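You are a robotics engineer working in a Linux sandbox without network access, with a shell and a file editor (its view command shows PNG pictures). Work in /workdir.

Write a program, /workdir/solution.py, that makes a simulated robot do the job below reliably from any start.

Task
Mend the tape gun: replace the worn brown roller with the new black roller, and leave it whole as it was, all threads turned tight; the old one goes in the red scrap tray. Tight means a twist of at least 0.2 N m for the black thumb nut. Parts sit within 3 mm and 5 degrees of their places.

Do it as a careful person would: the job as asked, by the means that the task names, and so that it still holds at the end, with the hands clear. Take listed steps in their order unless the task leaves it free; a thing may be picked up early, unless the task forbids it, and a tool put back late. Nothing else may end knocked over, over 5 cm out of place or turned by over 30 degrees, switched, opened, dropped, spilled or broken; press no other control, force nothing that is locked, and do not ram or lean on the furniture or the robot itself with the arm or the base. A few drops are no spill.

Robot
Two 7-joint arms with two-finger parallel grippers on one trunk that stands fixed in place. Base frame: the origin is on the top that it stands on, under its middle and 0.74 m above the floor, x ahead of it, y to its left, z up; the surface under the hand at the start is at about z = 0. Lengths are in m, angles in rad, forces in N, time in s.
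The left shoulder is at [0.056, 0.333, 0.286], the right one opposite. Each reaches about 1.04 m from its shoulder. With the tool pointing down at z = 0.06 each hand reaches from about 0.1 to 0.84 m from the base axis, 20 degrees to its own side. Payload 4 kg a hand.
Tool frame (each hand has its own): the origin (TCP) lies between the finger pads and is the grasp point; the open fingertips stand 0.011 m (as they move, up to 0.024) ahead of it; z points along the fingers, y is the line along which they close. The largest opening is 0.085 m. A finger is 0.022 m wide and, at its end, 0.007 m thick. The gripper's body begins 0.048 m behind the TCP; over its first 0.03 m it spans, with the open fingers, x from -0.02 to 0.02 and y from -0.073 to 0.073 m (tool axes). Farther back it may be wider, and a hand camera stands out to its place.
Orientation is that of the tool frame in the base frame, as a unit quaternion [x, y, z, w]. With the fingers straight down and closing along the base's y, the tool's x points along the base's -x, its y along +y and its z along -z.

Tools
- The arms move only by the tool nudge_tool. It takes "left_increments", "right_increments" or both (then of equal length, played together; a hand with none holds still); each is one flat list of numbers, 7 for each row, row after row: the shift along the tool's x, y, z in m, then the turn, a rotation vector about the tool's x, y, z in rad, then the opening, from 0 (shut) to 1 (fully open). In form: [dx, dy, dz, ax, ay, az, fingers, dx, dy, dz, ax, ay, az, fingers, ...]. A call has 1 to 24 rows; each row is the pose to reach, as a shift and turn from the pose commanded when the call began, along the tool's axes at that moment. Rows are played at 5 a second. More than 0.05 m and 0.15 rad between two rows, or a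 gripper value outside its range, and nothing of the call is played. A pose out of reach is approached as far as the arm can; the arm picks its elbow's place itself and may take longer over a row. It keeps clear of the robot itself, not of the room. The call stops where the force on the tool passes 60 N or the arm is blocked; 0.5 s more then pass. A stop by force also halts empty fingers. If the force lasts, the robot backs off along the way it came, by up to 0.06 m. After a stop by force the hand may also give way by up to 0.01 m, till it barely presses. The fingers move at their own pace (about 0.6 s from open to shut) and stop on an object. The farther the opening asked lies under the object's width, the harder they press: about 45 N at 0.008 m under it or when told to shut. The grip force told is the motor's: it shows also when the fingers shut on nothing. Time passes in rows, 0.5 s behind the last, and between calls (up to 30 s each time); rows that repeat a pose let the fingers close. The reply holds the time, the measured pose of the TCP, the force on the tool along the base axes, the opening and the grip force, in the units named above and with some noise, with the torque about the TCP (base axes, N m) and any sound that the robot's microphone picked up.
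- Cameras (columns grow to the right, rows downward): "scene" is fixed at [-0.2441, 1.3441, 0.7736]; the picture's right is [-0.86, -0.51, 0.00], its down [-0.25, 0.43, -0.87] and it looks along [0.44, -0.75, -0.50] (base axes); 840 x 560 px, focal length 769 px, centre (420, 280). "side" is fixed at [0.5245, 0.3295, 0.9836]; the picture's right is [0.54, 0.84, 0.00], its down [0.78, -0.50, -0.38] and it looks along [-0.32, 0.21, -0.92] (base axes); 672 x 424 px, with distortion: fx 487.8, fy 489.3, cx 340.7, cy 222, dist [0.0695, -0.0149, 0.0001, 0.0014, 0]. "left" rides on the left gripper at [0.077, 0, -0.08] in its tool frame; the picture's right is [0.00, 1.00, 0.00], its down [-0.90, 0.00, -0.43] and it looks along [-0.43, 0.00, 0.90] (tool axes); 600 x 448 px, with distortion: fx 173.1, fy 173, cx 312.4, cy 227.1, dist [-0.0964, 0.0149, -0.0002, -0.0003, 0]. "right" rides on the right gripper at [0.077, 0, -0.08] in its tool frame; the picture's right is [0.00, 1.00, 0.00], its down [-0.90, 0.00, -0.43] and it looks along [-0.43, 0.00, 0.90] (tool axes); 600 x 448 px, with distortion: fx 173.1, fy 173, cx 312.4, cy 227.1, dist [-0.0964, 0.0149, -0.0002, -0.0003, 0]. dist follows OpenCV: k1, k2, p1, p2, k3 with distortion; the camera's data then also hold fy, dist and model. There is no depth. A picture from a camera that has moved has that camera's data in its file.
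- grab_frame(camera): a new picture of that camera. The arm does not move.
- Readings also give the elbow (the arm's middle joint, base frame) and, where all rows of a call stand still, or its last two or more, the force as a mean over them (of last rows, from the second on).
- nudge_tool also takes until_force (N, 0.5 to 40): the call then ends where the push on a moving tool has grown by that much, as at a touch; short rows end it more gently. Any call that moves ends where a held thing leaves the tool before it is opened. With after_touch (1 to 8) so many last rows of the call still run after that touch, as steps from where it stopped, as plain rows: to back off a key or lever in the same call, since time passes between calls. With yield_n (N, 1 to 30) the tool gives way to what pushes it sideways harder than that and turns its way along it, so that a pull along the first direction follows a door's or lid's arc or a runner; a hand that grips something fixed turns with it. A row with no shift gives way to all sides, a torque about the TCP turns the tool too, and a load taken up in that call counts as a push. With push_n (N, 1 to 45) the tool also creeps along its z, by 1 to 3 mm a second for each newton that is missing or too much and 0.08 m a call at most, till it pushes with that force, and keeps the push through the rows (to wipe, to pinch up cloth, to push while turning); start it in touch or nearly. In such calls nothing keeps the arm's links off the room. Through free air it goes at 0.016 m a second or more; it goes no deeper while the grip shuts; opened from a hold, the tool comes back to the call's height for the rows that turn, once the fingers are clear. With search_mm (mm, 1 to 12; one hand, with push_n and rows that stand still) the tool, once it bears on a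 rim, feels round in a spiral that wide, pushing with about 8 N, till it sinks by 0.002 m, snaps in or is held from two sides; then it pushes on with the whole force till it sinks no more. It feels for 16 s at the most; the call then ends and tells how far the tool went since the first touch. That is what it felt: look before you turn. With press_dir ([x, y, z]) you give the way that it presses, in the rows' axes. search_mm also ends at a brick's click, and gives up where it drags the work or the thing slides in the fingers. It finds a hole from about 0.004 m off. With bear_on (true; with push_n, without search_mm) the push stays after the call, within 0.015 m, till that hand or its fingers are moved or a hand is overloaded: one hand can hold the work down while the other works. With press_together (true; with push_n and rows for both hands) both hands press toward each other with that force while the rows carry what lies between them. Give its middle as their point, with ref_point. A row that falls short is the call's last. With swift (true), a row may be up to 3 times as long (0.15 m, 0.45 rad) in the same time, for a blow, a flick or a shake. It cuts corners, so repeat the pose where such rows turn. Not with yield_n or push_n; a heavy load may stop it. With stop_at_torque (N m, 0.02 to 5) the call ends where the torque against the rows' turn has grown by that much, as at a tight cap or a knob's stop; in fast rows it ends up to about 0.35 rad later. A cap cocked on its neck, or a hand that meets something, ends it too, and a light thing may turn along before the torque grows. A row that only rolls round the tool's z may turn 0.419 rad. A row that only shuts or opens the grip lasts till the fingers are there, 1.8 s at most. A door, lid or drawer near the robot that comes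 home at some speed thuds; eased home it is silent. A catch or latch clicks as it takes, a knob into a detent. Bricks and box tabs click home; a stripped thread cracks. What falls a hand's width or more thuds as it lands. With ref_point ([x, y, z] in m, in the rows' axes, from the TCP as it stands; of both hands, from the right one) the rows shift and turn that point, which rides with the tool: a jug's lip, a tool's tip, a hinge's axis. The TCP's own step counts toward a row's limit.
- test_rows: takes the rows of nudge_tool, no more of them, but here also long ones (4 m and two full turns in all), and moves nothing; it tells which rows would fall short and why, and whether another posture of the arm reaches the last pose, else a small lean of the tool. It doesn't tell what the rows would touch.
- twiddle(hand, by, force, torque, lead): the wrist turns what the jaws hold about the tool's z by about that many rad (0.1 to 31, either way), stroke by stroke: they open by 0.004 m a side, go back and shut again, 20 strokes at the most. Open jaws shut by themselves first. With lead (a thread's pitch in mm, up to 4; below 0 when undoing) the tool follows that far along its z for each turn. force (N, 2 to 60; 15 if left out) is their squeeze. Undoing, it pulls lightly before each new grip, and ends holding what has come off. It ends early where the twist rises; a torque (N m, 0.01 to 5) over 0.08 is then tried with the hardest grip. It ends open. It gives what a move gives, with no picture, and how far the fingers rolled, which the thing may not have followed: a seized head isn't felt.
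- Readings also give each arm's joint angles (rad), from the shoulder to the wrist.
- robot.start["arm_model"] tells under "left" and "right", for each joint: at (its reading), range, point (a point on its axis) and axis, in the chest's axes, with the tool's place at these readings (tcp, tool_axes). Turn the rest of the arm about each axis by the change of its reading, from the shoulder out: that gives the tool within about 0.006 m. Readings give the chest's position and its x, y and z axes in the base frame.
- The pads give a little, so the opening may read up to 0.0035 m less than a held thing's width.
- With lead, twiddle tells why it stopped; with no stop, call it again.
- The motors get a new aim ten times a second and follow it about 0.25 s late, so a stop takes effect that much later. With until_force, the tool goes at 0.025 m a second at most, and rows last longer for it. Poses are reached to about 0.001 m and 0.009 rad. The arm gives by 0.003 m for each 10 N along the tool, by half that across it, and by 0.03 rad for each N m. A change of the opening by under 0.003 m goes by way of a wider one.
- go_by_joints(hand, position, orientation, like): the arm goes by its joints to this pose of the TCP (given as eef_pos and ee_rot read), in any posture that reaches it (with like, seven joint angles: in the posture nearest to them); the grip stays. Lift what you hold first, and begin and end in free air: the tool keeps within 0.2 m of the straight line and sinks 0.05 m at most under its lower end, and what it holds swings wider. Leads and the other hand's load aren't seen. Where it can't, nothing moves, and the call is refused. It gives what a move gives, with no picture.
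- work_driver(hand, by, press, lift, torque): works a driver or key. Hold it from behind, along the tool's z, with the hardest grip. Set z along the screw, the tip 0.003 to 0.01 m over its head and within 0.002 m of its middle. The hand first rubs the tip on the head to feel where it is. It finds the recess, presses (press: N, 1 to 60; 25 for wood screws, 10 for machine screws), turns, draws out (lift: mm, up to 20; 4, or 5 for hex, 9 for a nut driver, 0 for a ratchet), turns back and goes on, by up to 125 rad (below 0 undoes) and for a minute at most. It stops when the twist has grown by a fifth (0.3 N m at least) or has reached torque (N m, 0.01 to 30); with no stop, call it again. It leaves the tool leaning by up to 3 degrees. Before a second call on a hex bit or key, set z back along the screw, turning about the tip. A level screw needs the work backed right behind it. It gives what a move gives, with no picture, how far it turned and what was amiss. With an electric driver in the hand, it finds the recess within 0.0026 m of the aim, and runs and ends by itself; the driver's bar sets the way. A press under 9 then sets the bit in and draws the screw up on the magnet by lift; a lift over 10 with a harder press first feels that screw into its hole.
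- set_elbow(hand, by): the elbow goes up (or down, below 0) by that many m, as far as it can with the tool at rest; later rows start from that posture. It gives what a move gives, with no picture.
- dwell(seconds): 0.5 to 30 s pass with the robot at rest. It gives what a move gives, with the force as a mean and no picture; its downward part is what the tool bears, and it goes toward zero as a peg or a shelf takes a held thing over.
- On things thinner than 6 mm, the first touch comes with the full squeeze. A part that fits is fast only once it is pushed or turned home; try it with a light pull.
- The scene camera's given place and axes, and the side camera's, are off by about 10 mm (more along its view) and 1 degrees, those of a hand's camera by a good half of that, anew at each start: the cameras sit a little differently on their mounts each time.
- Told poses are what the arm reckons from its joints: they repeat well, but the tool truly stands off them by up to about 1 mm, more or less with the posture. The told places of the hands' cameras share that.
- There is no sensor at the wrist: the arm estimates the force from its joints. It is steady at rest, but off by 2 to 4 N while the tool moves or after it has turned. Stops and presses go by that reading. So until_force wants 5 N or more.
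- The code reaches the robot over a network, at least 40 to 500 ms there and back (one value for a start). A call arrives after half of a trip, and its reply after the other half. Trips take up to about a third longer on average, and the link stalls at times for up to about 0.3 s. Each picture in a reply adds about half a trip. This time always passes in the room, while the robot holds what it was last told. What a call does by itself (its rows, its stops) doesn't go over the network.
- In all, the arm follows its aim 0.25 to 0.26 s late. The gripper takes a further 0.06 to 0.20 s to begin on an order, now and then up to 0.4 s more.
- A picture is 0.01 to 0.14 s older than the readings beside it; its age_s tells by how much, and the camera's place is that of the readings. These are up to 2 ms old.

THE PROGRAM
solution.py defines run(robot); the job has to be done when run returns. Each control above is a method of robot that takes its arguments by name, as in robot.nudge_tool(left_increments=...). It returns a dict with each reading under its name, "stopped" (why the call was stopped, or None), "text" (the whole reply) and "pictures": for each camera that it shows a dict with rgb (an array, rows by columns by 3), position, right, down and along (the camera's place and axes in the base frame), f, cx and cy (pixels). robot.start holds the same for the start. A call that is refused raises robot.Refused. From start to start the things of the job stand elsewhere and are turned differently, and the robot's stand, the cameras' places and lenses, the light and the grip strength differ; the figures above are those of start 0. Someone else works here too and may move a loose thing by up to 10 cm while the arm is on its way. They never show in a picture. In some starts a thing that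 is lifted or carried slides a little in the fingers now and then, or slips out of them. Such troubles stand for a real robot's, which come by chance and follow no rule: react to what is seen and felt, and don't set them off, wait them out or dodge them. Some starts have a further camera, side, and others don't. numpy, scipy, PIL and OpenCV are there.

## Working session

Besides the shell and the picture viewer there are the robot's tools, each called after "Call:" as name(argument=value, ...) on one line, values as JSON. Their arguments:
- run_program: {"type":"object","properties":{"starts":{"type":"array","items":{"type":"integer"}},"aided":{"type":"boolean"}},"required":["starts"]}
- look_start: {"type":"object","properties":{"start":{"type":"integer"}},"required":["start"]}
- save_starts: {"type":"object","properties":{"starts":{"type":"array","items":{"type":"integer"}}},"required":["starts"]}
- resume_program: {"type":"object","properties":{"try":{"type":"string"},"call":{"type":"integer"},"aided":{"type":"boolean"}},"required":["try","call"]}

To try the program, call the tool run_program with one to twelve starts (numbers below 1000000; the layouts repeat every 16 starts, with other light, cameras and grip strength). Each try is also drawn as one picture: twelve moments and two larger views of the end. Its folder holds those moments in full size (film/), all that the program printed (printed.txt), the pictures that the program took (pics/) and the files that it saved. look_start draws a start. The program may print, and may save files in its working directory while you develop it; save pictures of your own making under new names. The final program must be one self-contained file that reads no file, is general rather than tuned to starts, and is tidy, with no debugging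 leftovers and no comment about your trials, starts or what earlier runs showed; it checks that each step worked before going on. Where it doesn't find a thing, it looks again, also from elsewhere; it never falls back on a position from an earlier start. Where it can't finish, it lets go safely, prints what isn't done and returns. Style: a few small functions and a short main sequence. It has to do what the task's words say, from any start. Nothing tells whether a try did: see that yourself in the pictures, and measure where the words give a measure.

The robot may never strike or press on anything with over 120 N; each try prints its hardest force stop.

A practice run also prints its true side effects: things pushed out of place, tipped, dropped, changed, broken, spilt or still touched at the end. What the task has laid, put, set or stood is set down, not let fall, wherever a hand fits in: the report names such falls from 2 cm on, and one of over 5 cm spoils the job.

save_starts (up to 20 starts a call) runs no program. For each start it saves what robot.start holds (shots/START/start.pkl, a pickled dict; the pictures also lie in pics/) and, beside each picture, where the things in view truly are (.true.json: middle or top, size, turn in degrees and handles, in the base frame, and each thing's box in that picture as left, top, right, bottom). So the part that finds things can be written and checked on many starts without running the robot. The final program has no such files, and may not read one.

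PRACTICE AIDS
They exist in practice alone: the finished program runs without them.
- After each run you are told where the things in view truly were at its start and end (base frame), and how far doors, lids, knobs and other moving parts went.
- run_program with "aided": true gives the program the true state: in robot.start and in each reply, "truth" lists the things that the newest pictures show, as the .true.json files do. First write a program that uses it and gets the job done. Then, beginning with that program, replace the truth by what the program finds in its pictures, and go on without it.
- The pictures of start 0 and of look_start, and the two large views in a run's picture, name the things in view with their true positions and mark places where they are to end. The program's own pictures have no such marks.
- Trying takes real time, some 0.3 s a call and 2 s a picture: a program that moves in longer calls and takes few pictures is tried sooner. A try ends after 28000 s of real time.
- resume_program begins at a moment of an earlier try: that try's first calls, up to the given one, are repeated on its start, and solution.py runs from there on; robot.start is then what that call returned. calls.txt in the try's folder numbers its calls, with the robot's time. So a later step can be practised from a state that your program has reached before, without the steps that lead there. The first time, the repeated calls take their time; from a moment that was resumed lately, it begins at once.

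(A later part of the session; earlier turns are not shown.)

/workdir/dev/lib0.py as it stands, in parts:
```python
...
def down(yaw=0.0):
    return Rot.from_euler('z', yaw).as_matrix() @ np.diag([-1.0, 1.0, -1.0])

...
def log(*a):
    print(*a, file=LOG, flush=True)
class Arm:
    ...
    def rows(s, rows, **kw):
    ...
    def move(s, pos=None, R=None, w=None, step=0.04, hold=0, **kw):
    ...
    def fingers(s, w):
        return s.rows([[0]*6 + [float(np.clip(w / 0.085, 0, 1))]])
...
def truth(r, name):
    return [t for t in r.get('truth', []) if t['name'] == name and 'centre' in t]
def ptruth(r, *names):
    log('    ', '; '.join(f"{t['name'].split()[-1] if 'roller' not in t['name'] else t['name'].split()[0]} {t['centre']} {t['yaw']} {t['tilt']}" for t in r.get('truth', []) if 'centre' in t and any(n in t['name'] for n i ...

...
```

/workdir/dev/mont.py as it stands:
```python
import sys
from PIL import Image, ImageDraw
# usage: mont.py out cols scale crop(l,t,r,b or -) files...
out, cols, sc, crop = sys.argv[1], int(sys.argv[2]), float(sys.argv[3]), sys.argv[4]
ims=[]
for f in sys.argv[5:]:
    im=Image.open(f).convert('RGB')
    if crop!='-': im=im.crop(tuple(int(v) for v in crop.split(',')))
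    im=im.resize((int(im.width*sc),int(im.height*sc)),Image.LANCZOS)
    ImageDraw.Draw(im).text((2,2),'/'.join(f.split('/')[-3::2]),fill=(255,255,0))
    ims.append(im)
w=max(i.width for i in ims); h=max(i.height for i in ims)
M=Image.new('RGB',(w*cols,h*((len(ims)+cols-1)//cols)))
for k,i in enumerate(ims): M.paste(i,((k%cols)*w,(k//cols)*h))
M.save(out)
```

View /workdir/v/m.png

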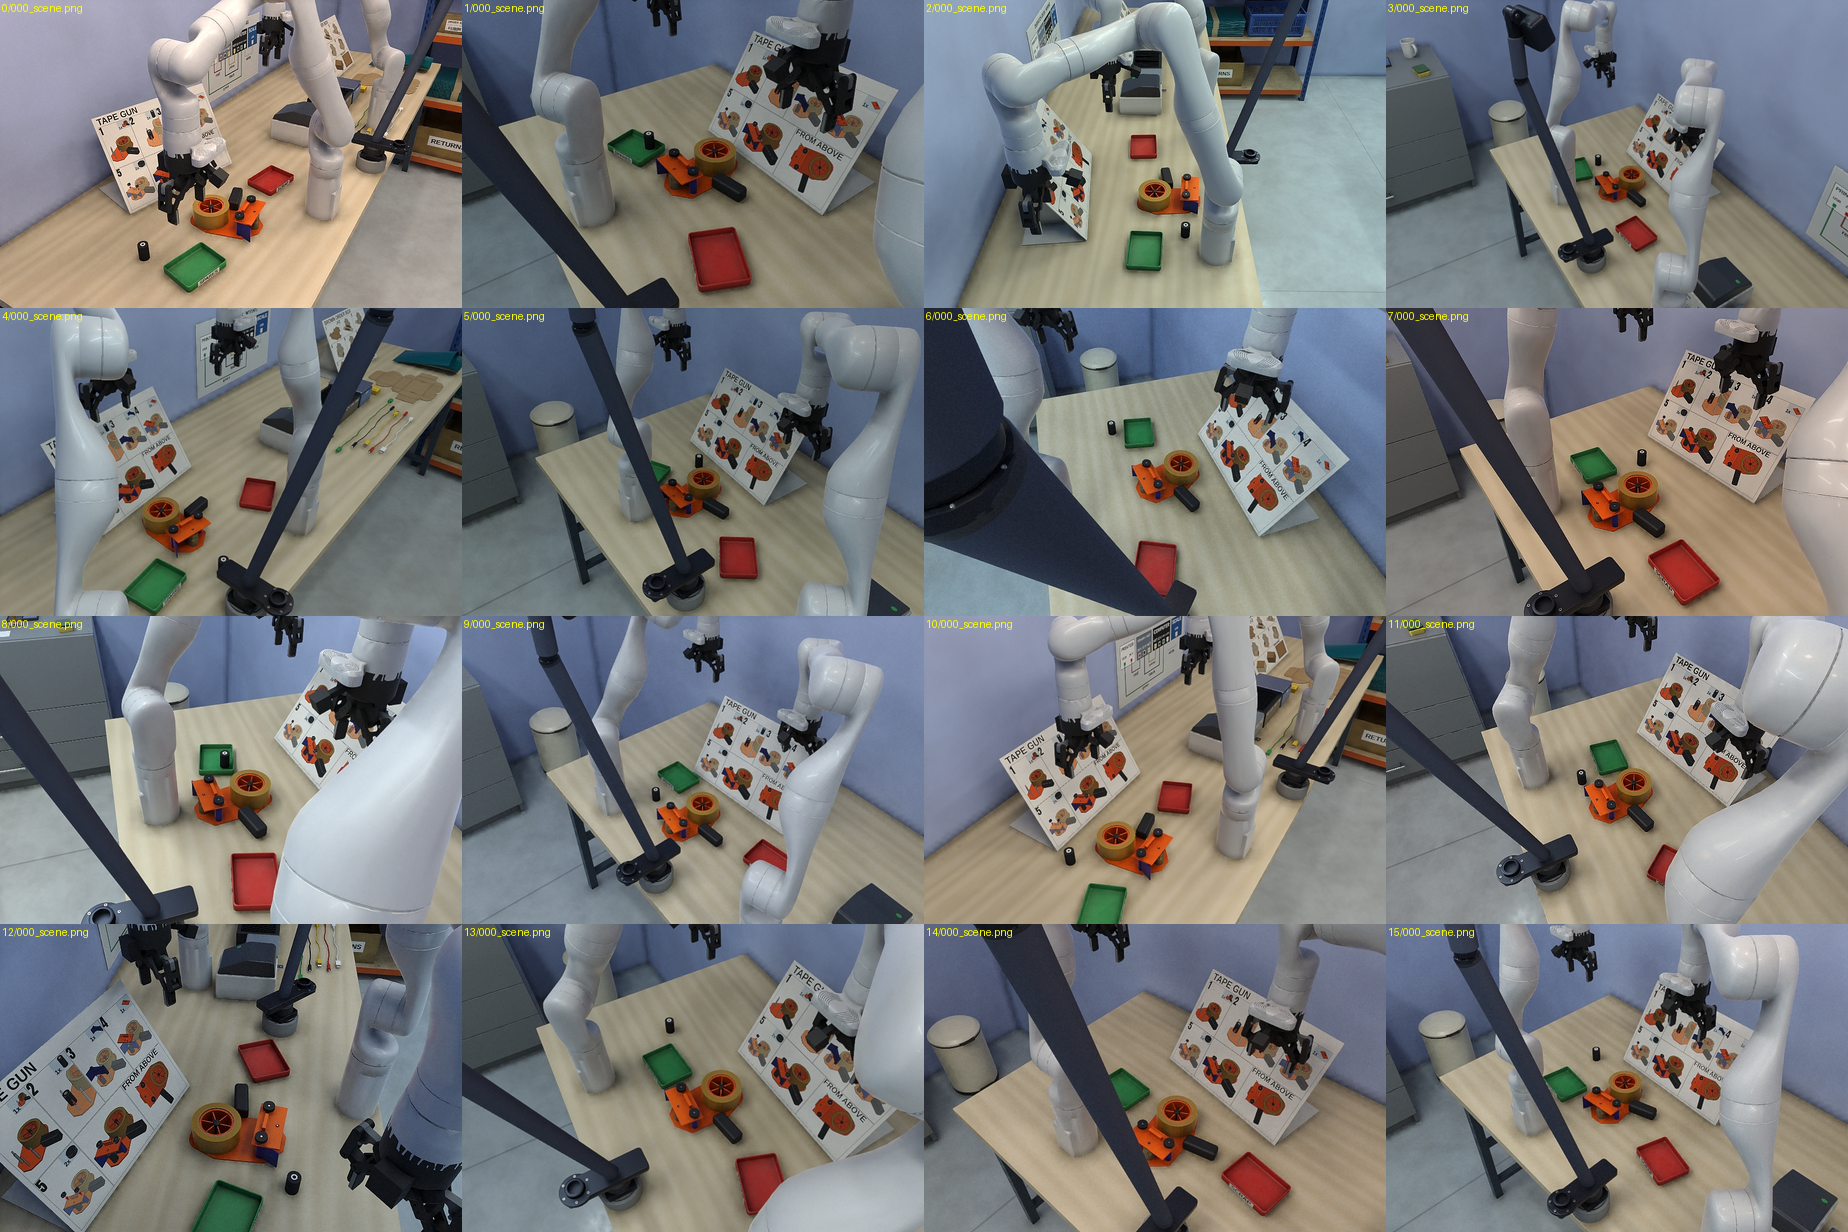

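View /workdir/v/m2.png

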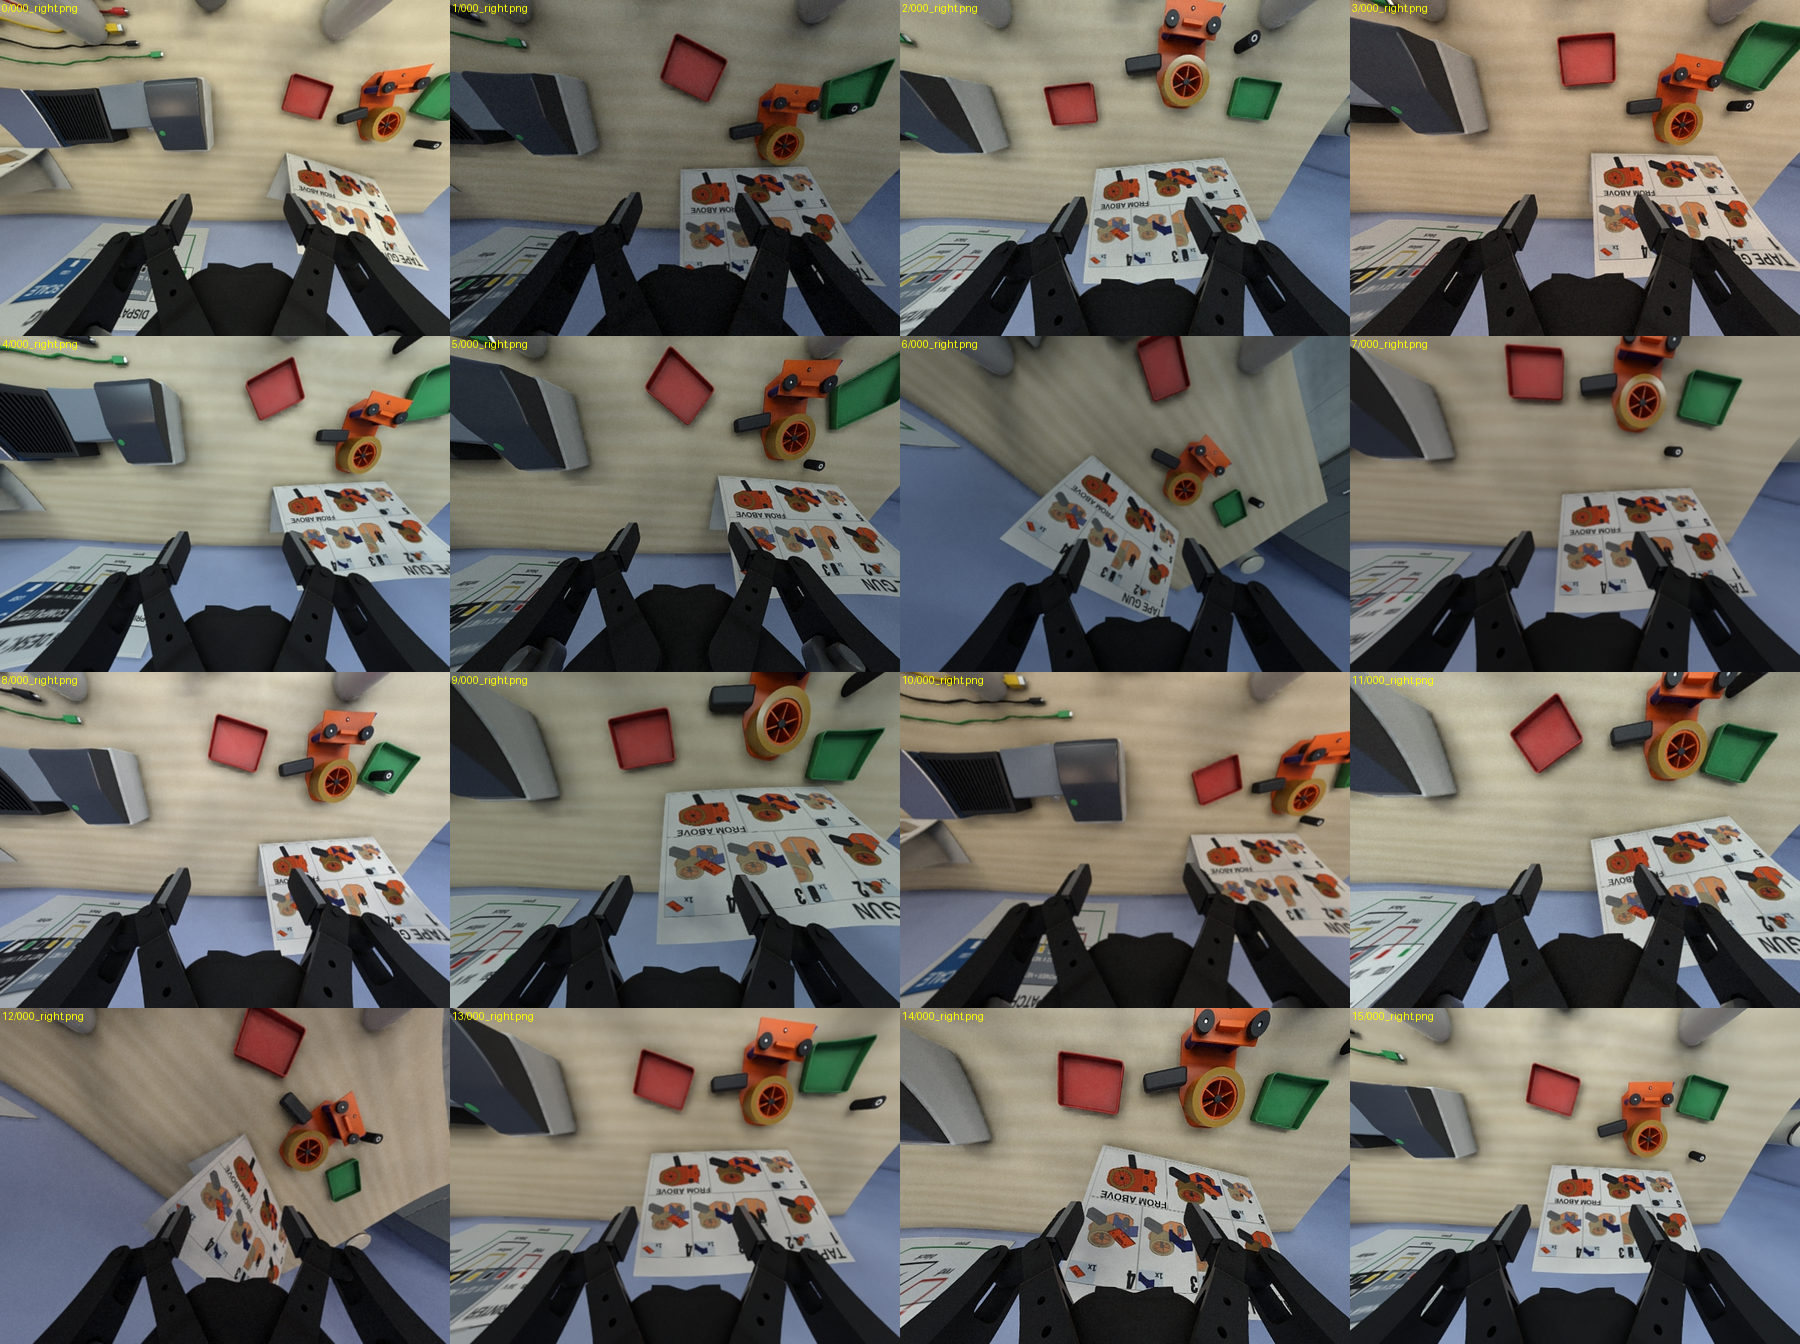

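```bash
cd /workdir && cat dev/e7.py; tail -5 runs/008_start11/calls.txt | cut -c1-200; wc -l runs/008_start11/calls.txt; tail -12 runs/008_start11/log.txt | cut -c1-400; ls runs/008_start11/pics | grep png | tr '\n' ' '; python dev/mont.py v/m.png 4 0.75 - $(ls runs/008_start11/pics/*right.png)
```

```text
def frame(r):
    g=truth(r,'orange tape gun')[0]
    return g
def fine(L,p,R=None):
    L.move(p,R)
    for k in range(3):
        e=p-L.pos
        if np.abs(e[:2]).max()<0.00025: break
        L.move(L.cp+e); L.show('  fine %s'%np.round((L.pos-p)*1000,1))
def run(robot):
    L = Arm(robot, 'right')
    yaw=np.radians(0.8); Rz=Rot.from_euler('z',yaw).as_matrix(); o=np.array([0.2127,0.1255,0])
    G=lambda *p:o+Rz@np.array(p,float)
    up=lambda z:np.array([0,0,z])
    pic=lambda:robot.grab_frame(camera='right')
    R0=down(yaw-np.pi/2); R1=down(yaw)
    L.move(G(-0.015,-0.002,0.11),R1,w=0.05); pic(); fine(L,G(-0.015,-0.002,0.085)); L.move(L.cp+up(-0.017),step=0.004,until_force=6); L.show('at guard'); pg=L.pos
    L.fingers(0.03); L.show('grip'); ptruth(L.r); pic()
    L.move(L.cp+up(0.075),step=0.005,until_force=8); L.show('lift'); ptruth(L.r); pic()
    spot=G(0.22,-0.06,0)
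    L.move(L.cp+up(0.015)); L.move(spot+up(0.158)); pic(); L.move(spot+up(0.072)); L.move(spot+up(0.06),step=0.001,until_force=5); L.show('down'); ptruth(L.r,'guard')
    L.fingers(0.05); L.move(spot+up(0.12)); pic(); ptruth(L.r,'guard')
    # old roller
    L.move(G(0.03,0,0.11),w=0.085); pic(); robot.grab_frame(camera='scene')
    L.move(G(-0.026,-0.002,0.11),R0,w=0.04); pic(); fine(L,G(-0.026,-0.002,0.085)); L.move(L.cp+up(-0.03),step=0.005,until_force=6); L.show('at roller'); pr=L.pos
    L.fingers(0.02); L.show('grip'); pic()
    L.move(L.cp+up(0.075),step=0.005,until_force=8); L.show('lift'); ptruth(L.r); pic()
    t=np.array([0.288,-0.147,0]); L.move(t+up(0.14)); L.move(t+up(0.063)); L.move(t+up(0.05),step=0.001,until_force=5); L.show('down'); L.fingers(0.045); L.move(t+up(0.12)); pic()
    n=np.array([0.189,0.244,0]); L.move(G(-0.026,-0.03,0.11)); pic(); L.move(n+up(0.11)); pic(); L.move(n+up(0.08)); L.move(n+up(0.051),step=0.005,until_force=6); L.fingers(0.02); L.show('grip'); L.move(n+up(0.135)); pic()
    L.move(G(-0.026,-0.002,0.135)); fine(L,np.r_[pr[:2],0.115]); pic(); ptruth(L.r)
    L.move(L.cp+up(-0.063),step=0.003,until_force=5); L.show('insert'); ptruth(L.r)
    if L.pos[2]>0.06:
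        L.still(3,push_n=8,search_mm=3); L.show('search'); ptruth(L.r); log(L.r['text'])
    pic()
125 293.4 s grab_frame
126 294.3 s nudge_tool
127 296.1 s nudge_tool
128 297.3 s nudge_tool
129 298.5 s nudge_tool
129 runs/008_start11/calls.txt
right_eef_pos: [0.1886, 0.2433, 0.1093]
right_ee_rot: [0.703, 0.711, -0.005, 0.001]
right_contact_force: [-0.1, 0.9, -1.0]
right_wrist_torque: [-0.16, 0.03, 0.05]
right_width: 0.0276
right_gripper_force: 32.7
right_joint angles: [0.86, 1.408, -1.689, 1.196, 1.454, 1.745, -0.492]
right_elbow: [0.34, -0.0239, 0.3601]
right hand out of reach, approached as far as the arm can: row 3 (row 3: the arm would meet the other arm; short by 0.026 m and 0.0 rad)
right joints allow a turn about the tool's z of: [1.396, -3.491]
chest position: [-0.0, 0.0002, 0.2857]
chest axes: [[1.0, 0.0, 0.0], [0.0, 1.0, 0.0], [0.0, 0.0, 1.0]]
113_right.png 119_right.png 121_right.png 125_right.png 130_right.png 132_right.png 133_scene.png 135_right.png 142_right.png 145_right.png 151_right.png 153_right.png 156_right.png 
```

View /workdir/v/m.png

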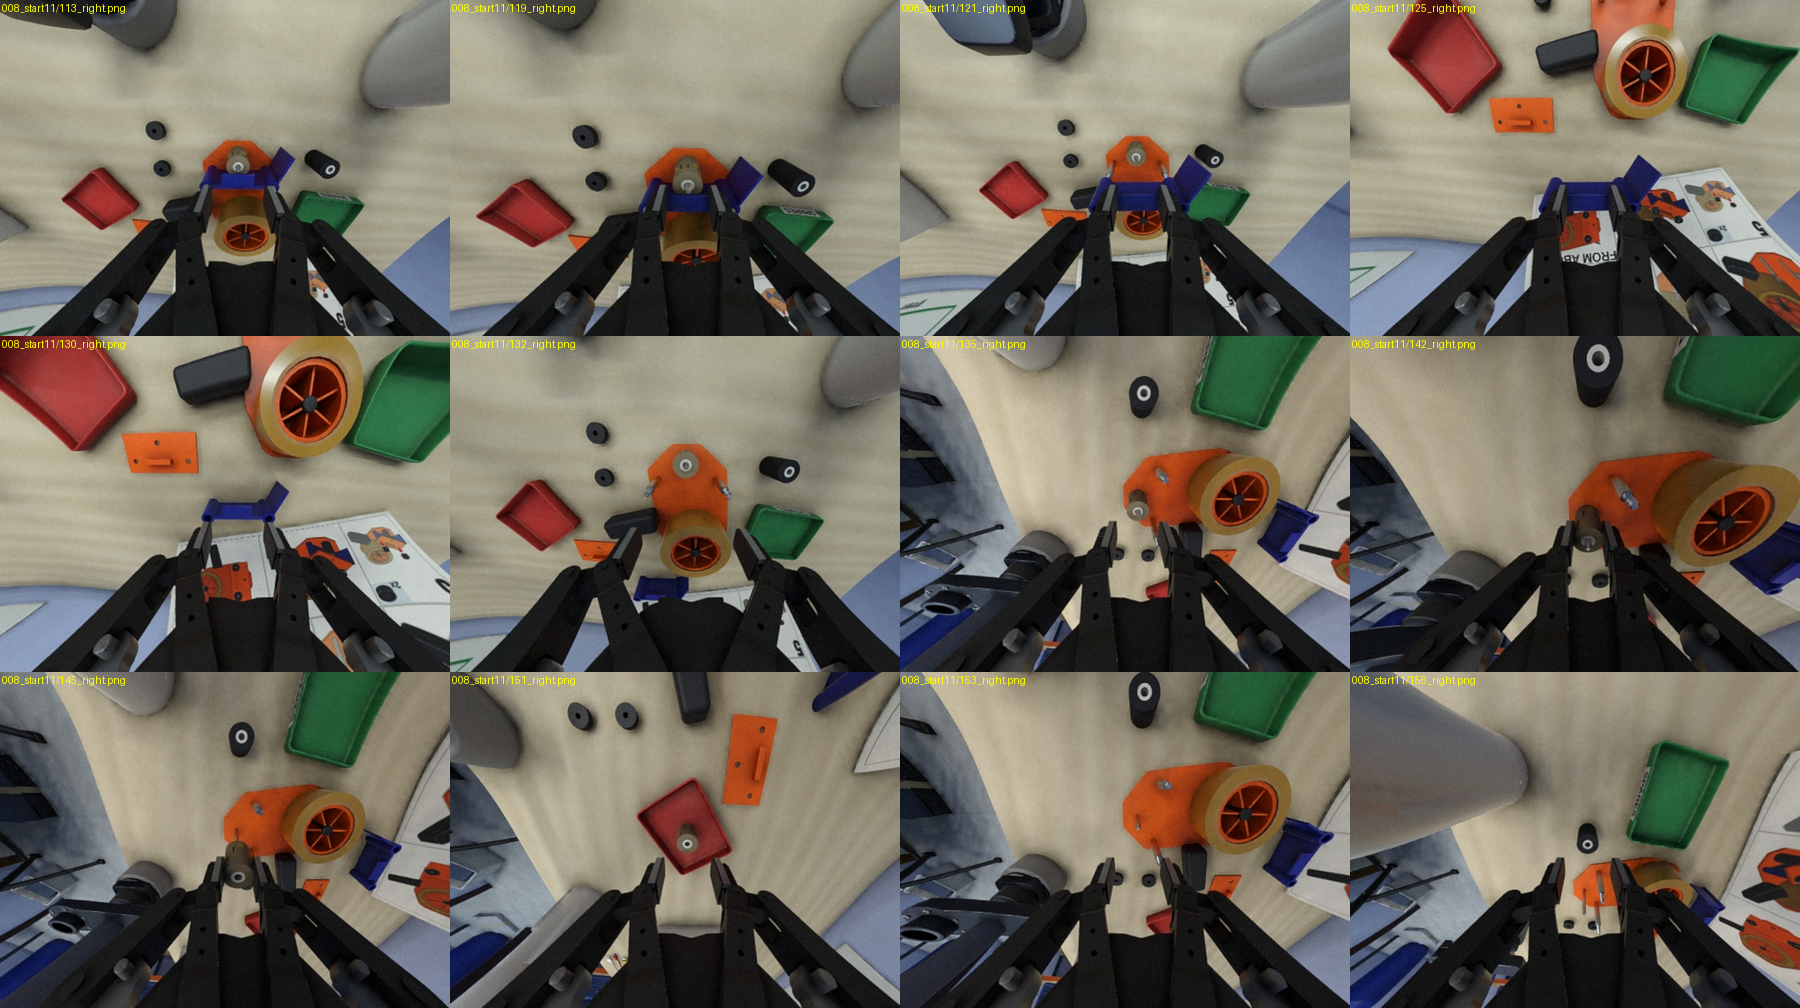

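```bash
cd /workdir && head -3 runs/008_start11/calls.txt; sed -n 108,114p runs/008_start11/calls.txt; wc -l runs/007_start11/calls.txt; grep -n "grip\|at \|;" runs/008_start11/log.txt | cut -c1-420 | head -20; tail -4 runs/007_start11/log.txt | cut -c1-400; cat dev/e6.py
```

```text
1 0.1 s test_rows
2 0.2 s test_rows
3 0.3 s test_rows
108 267.7 s nudge_tool
109 268.6 s nudge_tool
110 269.4 s nudge_tool
111 271.4 s nudge_tool
112 272.8 s nudge_tool
113 272.9 s grab_frame
114 276.8 s nudge_tool
83 runs/007_start11/calls.txt
3:at guard t 247.2 rt 402 p [0.1972, 0.1231, 0.0679] e [ 0.4 -1.  -0.8] [-0.1  0.1  0.2] yaw 1.0 F [1.2, 2.1, -0.1] Tz 0.27 w 0.0504 g 0.0 j7 1.41 
4:grip t 248.2 rt 403 p [0.1974, 0.1233, 0.0687] e [ 0.6 -0.8  0. ] [-0.1 -0.   0.2] yaw 1.0 F [0.6, 2.4, 1.5] Tz 0.25 w 0.0399 g 33.3 j7 1.41 
5:     gun [0.269, 0.097, 0.036] 1.0 0; new [0.189, 0.244, 0.023] -141.0 0; guard [0.197, 0.132, 0.029] 1.0 0; cover [0.37, -0.047, 0.008] -1.0 0; nut [0.211, 0.002, 0.007] 22.0 0; nut [0.151, 0.004, 0.007] 22.0 0; worn [0.187, 0.123, 0.027] 1.0 0
7:     gun [0.269, 0.096, 0.036] 1.0 0; new [0.189, 0.244, 0.023] -141.0 0; guard [0.196, 0.131, 0.103] 1.0 2; cover [0.37, -0.047, 0.008] -1.0 0; nut [0.211, 0.002, 0.007] 22.0 0; nut [0.151, 0.004, 0.007] 22.0 0; worn [0.186, 0.122, 0.027] 1.0 0
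8:down t 258.7 rt 423 p [0.4344, 0.0694, 0.0671] e [0. 0. 0.] [0. 0. 0.] yaw 1.0 F [0.3, -1.8, 1.2] Tz 0.25 w 0.0399 g 33.8 j7 1.936 ["stopped in row 8 (right hand): the force on the tool changed by as much as was asked; the commanded pose now lies on the row's line, as far along as t"]
14:at roller t 271.4 rt 442 p [0.1868, 0.1231, 0.055] e [-0.5 -0.5 -0.4] [-0.4  0.2  0. ] yaw -89.2 F [-0.4, 1.5, 2.8] Tz 0.25 w 0.0408 g 0.1 j7 0.119 
15:grip t 272.8 rt 443 p [0.1868, 0.1232, 0.0553] e [-0.5 -0.4 -0.1] [-0.4  0.2  0. ] yaw -89.2 F [-0.3, 1.5, 3.1] Tz 0.19 w 0.0279 g 32.7 j7 0.119 
17:     gun [0.269, 0.096, 0.036] 1.0 0; new [0.189, 0.244, 0.023] -141.0 0; guard [0.434, 0.078, 0.025] 1.0 0; cover [0.37, -0.047, 0.008] -1.0 0; nut [0.211, 0.002, 0.007] 22.0 0; nut [0.151, 0.004, 0.007] 22.0 0; worn [0.187, 0.122, 0.101] 1.0 0
18:down t 283.5 rt 463 p [0.2878, -0.1474, 0.0556] e [0. 0. 0.] [0. 0. 0.] yaw -89.2 F [1.3, -0.6, -1.8] Tz 0.06 w 0.0279 g 32.1 j7 0.714 ["stopped in row 12 (right hand): the force on the tool changed by as much as was asked; the commanded pose now lies on the row's line, as far along as "]
19:grip t 297.3 rt 479 p [0.1889, 0.2435, 0.0513] e [-0.1 -0.5  0.3] [-0.  -0.  -0.2] yaw -89.4 F [1.9, 2.5, 0.2] Tz 0.23 w 0.0276 g 32.1 j7 -0.511 
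27:left_gripper_force: 0.1
35:right_gripper_force: 32.7
38:right hand out of reach, approached as far as the arm can: row 3 (row 3: the arm would meet the other arm; short by 0.026 m and 0.0 rad)
down t 226.1 rt 495 p [0.3808, -0.0487, 0.0307] e [0. 0. 0.] [0. 0. 0.] yaw -90.6 F [-1.4, 2.2, 0.3] Tz 0.03 w 0.0081 g 40.3 j7 0.679 ["stopped in row 7 (right hand): the force on the tool changed by as much as was asked; the commanded pose now lies on the row's line, as far along as t"]
     cover [0.37, -0.047, 0.008] -1.0 0
 t 235.4 rt 509 p [0.2621, 0.1218, 0.0903] e [-0.4 -0.6  0.3] [ 0.2 -0.1 -0. ] yaw -0.7 F [-0.9, -0.7, -0.1] Tz 0.08 w 0.0852 g 0.0 j7 1.543 
 t 236.8 rt 512 p [0.1624, 0.1226, 0.0902] e [-0.1 -1.   0.2] [ 0.2 -0.3 -0.1] yaw -0.8 F [-0.7, 0.0, -0.7] Tz 0.13 w 0.0852 g 0.1 j7 1.319 
def run(robot):
    L = Arm(robot, 'right')
    G,yaw=gunframe(robot.start)
    S = 0.415
    R = down(yaw-np.pi/2 - 2*S); R0=down(yaw-np.pi/2)
    for p in ([0.1,0.3,0.08],[0.3,0.5,0.08],[0.3,0.1,0.08],[0.2,-0.3,0.05],[0.05,0.03,0.08]):
        r=robot.test_rows(right_increments=[*(L.R.T@(np.array(p)+[0,0,0.1]-L.pos)),0,0,0.5,1, *(L.R.T@(np.array(p)-L.pos)),0,0,0.5,1]); log(p,{k:v for k,v in r.items() if k!='truth'})
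    for y,spot in ((0.042,G(0.0,-0.12,0)),(-0.042,G(-0.06,-0.12,0))):
        L.move(G(0,y,0.2),R,w=0.034); L.move(G(0,y,0.1)); L.move(G(0,y,0.085),step=0.005,until_force=6); L.fingers(0.031)
        for i in range(12):
            c, o = 0.022/0.085, 0.031/0.085
            st = [[0,0,0,0,0,0,c]] + [[0,0,0,0,0,-S*k,c] for k in (1,2,3,4)] + [[0,0,0,0,0,-4*S,o]] + [[0,0,0,0,0,-S*k,o] for k in (3,2,1,0)]
            L.rows(st*2+[[0,0,-0.0005,0,0,0,o]])
            if L.r['stopped']: break
        L.show('st'); ptruth(L.r,'nut','orange tape')
        L.move(G(0,y,0.091), R0); L.fingers(0.02); L.show('grip')
        L.move(G(0,y,0.105), step=0.004, until_force=6); L.show('lift'); ptruth(L.r,'nut')
        robot.grab_frame(camera='right')
        L.move(G(0,y,0.11)); L.move(spot+[0,0,0.11]); L.move(spot+[0,0,0.035]); L.move(spot+[0,0,0.02],step=0.001,until_force=5); L.show('down'); ptruth(L.r,'nut')
        L.fingers(0.035); L.move(spot+[0,0,0.11]); robot.grab_frame(camera='right')
    L.move(G(0,0,0.11),w=0.085); robot.grab_frame(camera='right'); robot.grab_frame(camera='scene')
    L.move(G(0,0,0.11),w=0.02); L.move(G(0,0,0.086),step=0.005,until_force=6); L.fingers(0); L.show('rib')
    L.move(G(0,0,0.105), step=0.003, until_force=8); L.show('lift'); ptruth(L.r)
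    L.move(G(0,0,0.12)); robot.grab_frame(camera='right')
    spot=G(0.17,-0.17,0)
    L.move(spot+[0,0,0.12]); L.move(spot+[0,0,0.035]); L.move(spot+[0,0,0.02],step=0.001,until_force=5); L.show('down'); ptruth(L.r,'cover')
    L.fingers(0.035); L.move(spot+[0,0,0.12],w=0.085); robot.grab_frame(camera='right')
    L.move(G(0,0,0.12));L.move(G(-0.01,-0.06,0.09)); robot.grab_frame(camera='right'); robot.grab_frame(camera='scene')
    L.move(G(0.05,0,0.09),down(yaw)); robot.grab_frame(camera='right'); L.show()
    L.move(G(-0.05,0,0.09),down(yaw)); robot.grab_frame(camera='right'); L.show()
    L.move(G(0,0,0.12),R0)
```

```bash
cd /workdir && cat > dev/e10.py <<'E'
def fine(L,p,R=None):
    L.move(p,R)
    for k in range(3):
        e=p-L.pos
        if np.abs(e[:2]).max()<0.0003: break
        L.move(L.cp+e)
def brief(L,tag,*names):
    r=L.r
    log(tag,r['t'],np.round(L.pos*1000,1),'F',L.force,'w',L.width,'STOP' if r['stopped'] else '', [l[:160] for l in r['text'].split('\n') if not l.startswith(('left','right_','right joints','chest','t:','stopped in row'))] or '')
    ptruth(r,'orange tape',*names)
def trials(L,name,p,R,top,offs):
    for o in offs:
        q=np.array([p[0]+o[0]/1000,p[1]+o[1]/1000,top]); fine(L,q,R)
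        L.move(np.r_[L.cp[:2],max(p[2]-0.001,top-0.02)],step=0.0015,until_force=5); brief(L,f'{name} {o}',name)
        if o!=offs[-1]: L.move(np.r_[L.cp[:2],top],step=0.006)
def run(robot):
    L = Arm(robot, 'right'); L.grip=0.02/0.085
    yaw=np.radians(0.8); up=lambda z:np.array([0,0,z]); pic=lambda:robot.grab_frame(camera='right')
    R0=down(yaw-np.pi/2); R1=down(yaw)
    pr=L.pos; L.move(L.cp+up(0.06),step=0.006)
    trials(L,'worn',pr,R0,pr[2]+0.06,[(0.01,0),(1,0),(-1,0),(0,1),(0,-1),(2,0),(-2,0),(0,2),(0,-2),(3,0),(0,0)])
    L.move(np.r_[L.cp[:2],0.052],step=0.003,until_force=5); brief(L,'home','worn'); L.fingers(0.04); L.move(np.r_[L.cp[:2],0.12])
    g=np.array([0.4344,0.0694,0.0647]); L.move(g+up(0.055),R1,w=0.05); fine(L,g+up(0.02)); L.move(L.cp+up(-0.02),step=0.005); L.fingers(0.03); L.move(L.cp+up(0.085))
    pg=np.array([0.1974,0.1233,0.0687]); L.move(pg+up(0.08)); pic()
    trials(L,'guard',pg,R1,pg[2]+0.072,[(0.01,0),(1,0),(2,0),(3,0),(-1,0),(1,1),(1,-1),(1,2),(1,-2),(1.01,0)])
    L.move(np.r_[L.cp[:2],0.066],step=0.003,until_force=6); brief(L,'home','guard'); L.fingers(0.05); L.move(np.r_[L.cp[:2],0.12]); pic(); ptruth(L.r)
    c=np.array([0.3808,-0.0487,0.0307]); L.move(c+up(0.09),down(np.radians(-90.6)),w=0.02); pic(); fine(L,c+up(0.02)); L.move(L.cp+up(-0.02),step=0.005); L.fingers(0); L.move(L.cp+up(0.085))
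    pc=np.array([0.2127,0.1253,0.086]); L.move(pc+up(0.025),R0); pic()
    trials(L,'cover',pc,R0,pc[2]+0.02,[(0.01,0),(1,0),(-1,0),(0,1),(0,-1),(2,0),(-2,0),(0,2),(0,-2),(0,0)])
    L.fingers(0.02); L.move(np.r_[L.cp[:2],0.11]); pic()
    n=np.array([0.211,0.002,0.0265]); L.move(np.r_[n[:2],0.11],w=0.036); fine(L,n+up(0.02)); pic(); L.move(L.cp+up(-0.02),step=0.005); L.fingers(0.02); L.move(np.r_[L.cp[:2],0.11]); pic()
    pn=np.array([0.2127-0.0006,0.1253+0.042,0.086]); L.move(pn+up(0.02))
    trials(L,'nut',pn,R0,pn[2]+0.016,[(0.01,0),(1,0),(-1,0),(0,1),(0,-1),(2,0),(-2,0),(0,2),(0,-2),(3,0),(0,0)])
    S=np.pi/8; c,o=0.021/0.085,0.031/0.085
    L.rows([[0,0,0,0,0,S*k,c] for k in (1,2)]+[[0,0,0,0,0,S*k,o] for k in (2,1,0,-1,-2)]); brief(L,'first','nut')
    L.move(np.r_[L.cp[:2],0.0895])
    for i in range(26):
        L.rows([[0,0,0,0,0,0,c]]+[[0,0,0.00015*k/4,0,0,S*k,c] for k in (1,2,3,4,4)],stop_at_torque=0.2); brief(L,f'stroke {i} Tz {L.r["right_wrist_torque"][2]}','nut')
        if abs(truth(L.r,'orange tape gun')[0]['yaw']-1)>7: break
        L.rows([[0]*6+[o]]); L.move(R=down(yaw-np.pi/4))
    pic()
E
cat dev/lib0.py dev/e10.py > solution.py
```

```text
(no output)
```

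Call:
resume_program(try="008_start11", call=141, aided=true)

```text
refused: call: 1 to 129 in that try
```

Call:
resume_program(try="008_start11", call=112, aided=true)

```text
start 11: the program ran to its end; ended at 765 s after 328 calls; force stops 0; side effects: none; picture: runs/011_start11/film.png
truly, at the start (base frame, m): orange tape gun middle [0.269, 0.093, 0.036], turned -1.0 degrees; new black roller middle [0.189, 0.244, 0.023], turned -141.0 degrees; blue guard middle [0.197, 0.129, 0.029], turned -1.0 degrees; orange side cover middle [0.202, 0.123, 0.063], turned -1.0 degrees; black thumb nut middle [0.213, 0.165, 0.065], turned -1.0 degrees; black thumb nut middle [0.212, 0.081, 0.065], turned -1.0 degrees; worn brown roller middle [0.187, 0.121, 0.027], turned -1.0 degrees; red scrap tray top [0.288, -0.147, 0.004], turned -58.0 degrees; red scrap tray middle [0.288, -0.147, 0.011], turned -58.0 degrees; tape gun leaflet middle [0.591, 0.179, 0.133], turned -79.0 degrees; green spares tray middle [0.307, 0.296, 0.011], turned -98.0 degrees
truly, at the end (base frame, m): orange tape gun middle [0.267, 0.098, 0.036], turned 2.0 degrees; new black roller middle [0.189, 0.244, 0.023], turned -141.0 degrees; blue guard middle [0.195, 0.131, 0.029], turned 2.0 degrees; orange side cover middle [0.2, 0.124, 0.063], turned 2.0 degrees; black thumb nut middle [0.227, 0.308, 0.007], turned 55.0 degrees; black thumb nut middle [0.151, 0.004, 0.007], turned 22.0 degrees; worn brown roller middle [0.185, 0.122, 0.027], turned 3.0 degrees; red scrap tray top [0.288, -0.147, 0.004], turned -58.0 degrees; green spares tray middle [0.307, 0.296, 0.011], turned -98.0 degrees; red scrap tray middle [0.288, -0.147, 0.011], turned -58.0 degrees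; tape gun leaflet middle [0.591, 0.179, 0.133], turned -79.0 degrees
```

```bash
cd /workdir && paste - - < runs/011_start11/log.txt | sed 's/  */ /g; s/; nut \[0.151, 0.004, 0.007\] 22.0 0//; s/, 0.036\]/]/' | cut -c1-230 | head -52
```

```text
worn (0.01, 0) 280.1 [186.6 123.1 92.7] F [ 1.7 -3.2 -1.9] w 0.0279 	 gun [0.269, 0.097] 1.0 0; worn [0.187, 0.123, 0.067] 0.0 0
worn (1, 0) 285.7 [187.3 123.1 92.2] F [-1.2 1.5 1.3] w 0.0279 	 gun [0.269, 0.097] 1.0 0; worn [0.187, 0.123, 0.066] 0.0 0
worn (-1, 0) 291.3 [186.3 122.7 92.8] F [ 1.5 1.5 -1.3] w 0.0279 	 gun [0.269, 0.097] 1.0 0; worn [0.186, 0.122, 0.067] 0.0 1
worn (0, 1) 297.0 [186.6 123.7 92.4] F [ 3. 1.2 -1. ] w 0.0279 	 gun [0.269, 0.097] 1.0 0; worn [0.187, 0.123, 0.067] 0.0 0
worn (0, -1) 302.6 [187. 121.7 95.7] F [4. 0.4 0.7] w 0.0279 STOP 	 gun [0.269, 0.096] 1.0 0; worn [0.187, 0.121, 0.07] 0.0 0
worn (2, 0) 306.4 [188.8 122.2 109.1] F [1. 0.8 0.8] w 0.0279 STOP 	 gun [0.269, 0.096] 1.0 0; worn [0.189, 0.122, 0.083] 1.0 1
worn (-2, 0) 313.9 [185.7 122.3 93.3] F [-0.3 0.6 -2.6] w 0.0279 	 gun [0.269, 0.096] 1.0 0; worn [0.186, 0.122, 0.067] 1.0 1
worn (0, 2) 320.3 [187.3 125.4 109.2] F [-0.5 -0.4 0.6] w 0.0279 STOP 	 gun [0.268, 0.096] 1.0 0; worn [0.187, 0.125, 0.083] 1.0 0
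worn (0, -2) 327.8 [186.3 121.1 92.5] F [-1.5 0.3 1.4] w 0.0279 	 gun [0.268, 0.096] 1.0 0; worn [0.186, 0.121, 0.067] 0.0 0
worn (3, 0) 334.4 [190.5 122.2 108.7] F [0.1 0.6 0.1] w 0.0279 STOP 	 gun [0.268, 0.096] 1.0 0; worn [0.19, 0.122, 0.083] 0.0 0
worn (0, 0) 341.9 [186.6 123.3 92.8] F [-0.9 -0.6 -0.5] w 0.0279 	 gun [0.269, 0.097] 1.0 0; worn [0.186, 0.123, 0.067] 1.0 0
home 345.7 [186.9 123.6 53.1] F [-0.3 -2. 2.3] w 0.0279 STOP 	 gun [0.269, 0.097] 1.0 0; worn [0.187, 0.123, 0.027] 1.0 0
guard (0.01, 0) 367.1 [198. 122.9 123.3] F [ 4.4 3.4 -1.4] w 0.0399 STOP 	 gun [0.269, 0.097] 1.0 0; guard [0.197, 0.131, 0.082] 1.0 3
guard (1, 0) 375.0 [198.9 123.9 120.4] F [ 0.4 -2.4 -0.5] w 0.0399 	 gun [0.269, 0.097] 1.0 0; guard [0.198, 0.132, 0.079] 1.0 3
guard (2, 0) 383.2 [199.8 123. 121.3] F [-4.1 2.7 2.5] w 0.0399 STOP 	 gun [0.269, 0.097] 1.0 0; guard [0.198, 0.132, 0.08] 1.0 3
guard (3, 0) 391.1 [200.1 122.7 121.5] F [ 1.1 -2.5 1. ] w 0.0399 	 gun [0.269, 0.097] 1.0 0; guard [0.198, 0.131, 0.08] 1.0 4
guard (-1, 0) 399.2 [197.2 123.2 123.5] F [-0.5 -1.6 0.5] w 0.0399 STOP 	 gun [0.269, 0.097] 1.0 0; guard [0.195, 0.132, 0.082] 1.0 4
guard (1, 1) 405.5 [198.1 124.2 120.3] F [-0.9 0. -0.5] w 0.0399 	 gun [0.268, 0.097] 1.0 0; guard [0.197, 0.133, 0.079] 1.0 3
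guard (1, -1) 413.7 [198.6 122.5 121.5] F [0.9 2.7 0.3] w 0.0399 	 gun [0.268, 0.097] 1.0 0; guard [0.197, 0.131, 0.08] 1.0 3
guard (1, 2) 422.0 [198.9 125.1 122.7] F [ 1.2 -1.1 0.1] w 0.0399 STOP 	 gun [0.268, 0.097] 1.0 0; guard [0.198, 0.133, 0.081] 1.0 3
guard (1, -2) 427.4 [198.6 121.5 123.3] F [-1.4 -1.9 1.8] w 0.0399 STOP 	 gun [0.268, 0.097] 1.0 0; guard [0.197, 0.13, 0.082] 1.0 3
guard (1.01, 0) 432.8 [198.2 122.5 120.4] F [ 0.9 0.5 -1.1] w 0.0399 	 gun [0.268, 0.097] 1.0 0; guard [0.197, 0.131, 0.079] 1.0 3
home 435.6 [197.7 122.4 96.1] F [ 0.7 -1.9 -0.4] w 0.0399 STOP 	 gun [0.268, 0.097] 1.0 0; guard [0.196, 0.131, 0.054] 1.0 3
 gun [0.268, 0.097] 1.0 0; new [0.189, 0.244, 0.023] -141.0 0; guard [0.196, 0.131, 0.029] 1.0 0; cover [0.37, -0.047, 0.008] -1.0 0; nut [0.211, 0.002, 0.007] 22.0 0; worn [0.186, 0.123, 0.027] 1.0 0	cover (0.01, 0) 455.5 [212.7 
 gun [0.268, 0.097] 1.0 0; cover [0.202, 0.126, 0.078] 1.0 0	cover (1, 0) 461.5 [213.8 125. 101.3] F [-1.1 -0.7 -1.4] w 0.0081 STOP 
 gun [0.268, 0.097] 1.0 0; cover [0.203, 0.126, 0.079] 0.0 0	cover (-1, 0) 466.5 [211.8 125.6 85.6] F [-1.9 -0.6 1.4] w 0.0081 
 gun [0.268, 0.097] 1.0 0; cover [0.201, 0.126, 0.063] 1.0 0	cover (0, 1) 470.8 [213.3 126.4 100.9] F [-1.1 -0.7 0.2] w 0.0081 STOP 
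 gun [0.268, 0.098] 1.0 0; cover [0.202, 0.127, 0.079] 1.0 0	cover (0, -1) 478.4 [212.2 124.3 85.8] F [ 2. -0.4 -1.7] w 0.0081 
 gun [0.268, 0.098] 1.0 0; cover [0.202, 0.126, 0.063] 1.0 0	cover (2, 0) 484.1 [214.7 125.5 101.4] F [-1. 1.7 -0.3] w 0.0081 STOP 
 gun [0.268, 0.098] 1.0 0; cover [0.204, 0.126, 0.079] 1.0 0	cover (-2, 0) 491.6 [210.3 125.6 86.1] F [-1. 0.1 2.2] w 0.0081 
 gun [0.268, 0.098] 1.0 0; cover [0.199, 0.127, 0.064] 1.0 0	cover (0, 2) 496.5 [212.9 128.1 101.4] F [ 0.4 -2.1 0.2] w 0.0081 STOP 
 gun [0.268, 0.098] 1.0 0; cover [0.202, 0.129, 0.079] 1.0 0	cover (0, -2) 502.4 [212.6 123.4 100.8] F [-0.4 2.9 2. ] w 0.0081 STOP 
 gun [0.268, 0.098] 1.0 0; cover [0.201, 0.125, 0.078] 1.0 0	cover (0, 0) 508.3 [213.1 125.4 101.3] F [ 2.3 -0.5 2.1] w 0.0081 STOP 
 gun [0.268, 0.098] 1.0 0; cover [0.202, 0.127, 0.079] 1.0 0	nut (0.01, 0) 523.8 [211.5 167.2 96. ] F [-0.1 1.3 0.3] w 0.0243 STOP 
 gun [0.268, 0.097] 1.0 0; nut [0.211, 0.167, 0.077] 23.0 2	nut (1, 0) 530.0 [213.2 166.7 96.9] F [ 1.2 -0.5 -0.4] w 0.0243 STOP 
 gun [0.268, 0.097] 1.0 0; nut [0.213, 0.167, 0.078] 22.0 2	nut (-1, 0) 537.2 [210.5 167. 90.4] F [ 0.6 -1.2 -1.5] w 0.024 STOP 
 gun [0.268, 0.097] 1.0 0; nut [0.21, 0.167, 0.071] 23.0 0	nut (0, 1) 543.3 [211.8 168.8 96.3] F [0.5 1.6 2.3] w 0.024 STOP 
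 gun [0.268, 0.098] 1.0 0; nut [0.212, 0.169, 0.078] 23.0 2	nut (0, -1) 549.4 [212.6 166.2 96.5] F [0.5 0. 0.7] w 0.024 STOP 
 gun [0.268, 0.098] 1.0 0; nut [0.212, 0.166, 0.077] 23.0 2	nut (2, 0) 553.0 [214.4 167.2 96.3] F [-1.4 -2.6 1.1] w 0.024 STOP 
 gun [0.268, 0.098] 1.0 0; nut [0.214, 0.168, 0.078] 23.0 2	nut (-2, 0) 559.9 [209.8 166.5 90.2] F [ 0.9 -0.5 0.2] w 0.024 STOP 
 gun [0.268, 0.097] 2.0 0; nut [0.21, 0.167, 0.071] 23.0 0	nut (0, 2) 566.2 [211.6 169.4 96.3] F [ 1.7 -0.2 0.7] w 0.024 STOP 
 gun [0.267, 0.098] 2.0 0; nut [0.212, 0.17, 0.078] 24.0 2	nut (0, -2) 569.7 [212.2 165.7 96.2] F [ 1.7 -1.4 0.7] w 0.024 STOP 
 gun [0.267, 0.098] 2.0 0; nut [0.212, 0.166, 0.077] 24.0 2	nut (3, 0) 576.0 [214.8 168.1 96.1] F [-1.4 1.9 -0.1] w 0.024 STOP 
 gun [0.267, 0.098] 2.0 0; nut [0.215, 0.168, 0.078] 24.0 2	nut (0, 0) 582.2 [212.2 167.6 96.3] F [0.8 0.5 1. ] w 0.024 STOP 
 gun [0.267, 0.098] 2.0 0; nut [0.212, 0.168, 0.078] 24.0 2	first 584.9 [212.3 167.4 96.1] F [ 0.8 -0.4 -0.7] w 0.0312 
 gun [0.267, 0.098] 2.0 0; nut [0.227, 0.308, 0.007] 55.0 0	stroke 0 Tz -0.3 588.4 [212.2 167.5 89.2] F [ 0.1 -0.5 3. ] w 0.0213 
 gun [0.267, 0.098] 2.0 0; nut [0.227, 0.308, 0.007] 55.0 0	stroke 1 Tz -0.41 594.8 [211.4 167.5 89.6] F [ 0. -0.1 -0.5] w 0.0213 
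 gun [0.267, 0.098] 2.0 0; nut [0.227, 0.308, 0.007] 55.0 0	stroke 2 Tz -0.07 602.2 [212. 167.5 89.2] F [0.2 2.9 0. ] w 0.0213 
 gun [0.267, 0.098] 2.0 0; nut [0.227, 0.308, 0.007] 55.0 0	stroke 3 Tz -0.25 609.1 [211.9 167.9 88.9] F [ 0. 0.4 -2.1] w 0.0216 
 gun [0.267, 0.098] 2.0 0; nut [0.227, 0.308, 0.007] 55.0 0	stroke 4 Tz -0.18 615.8 [211.8 167.7 88.5] F [0.9 1.9 0.7] w 0.0213 
 gun [0.267, 0.098] 2.0 0; nut [0.227, 0.308, 0.007] 55.0 0	stroke 5 Tz -0.37 622.5 [211.7 167.6 89.2] F [ 1. -1. -0.6] w 0.0213 
 gun [0.267, 0.098] 2.0 0; nut [0.227, 0.308, 0.007] 55.0 0	stroke 6 Tz -0.05 629.3 [211.5 167.2 88. ] F [ 0.4 -1.6 2.1] w 0.0216 
```

```bash
cd /workdir
python dev/mont.py v/m.png 3 3 200,150,400,310 runs/008_start11/pics/{113,121,132,142,145,153}_right.png $(ls runs/011_start11/pics/*right.png | head -7 | tail -6)
```

```text
(no output)
```

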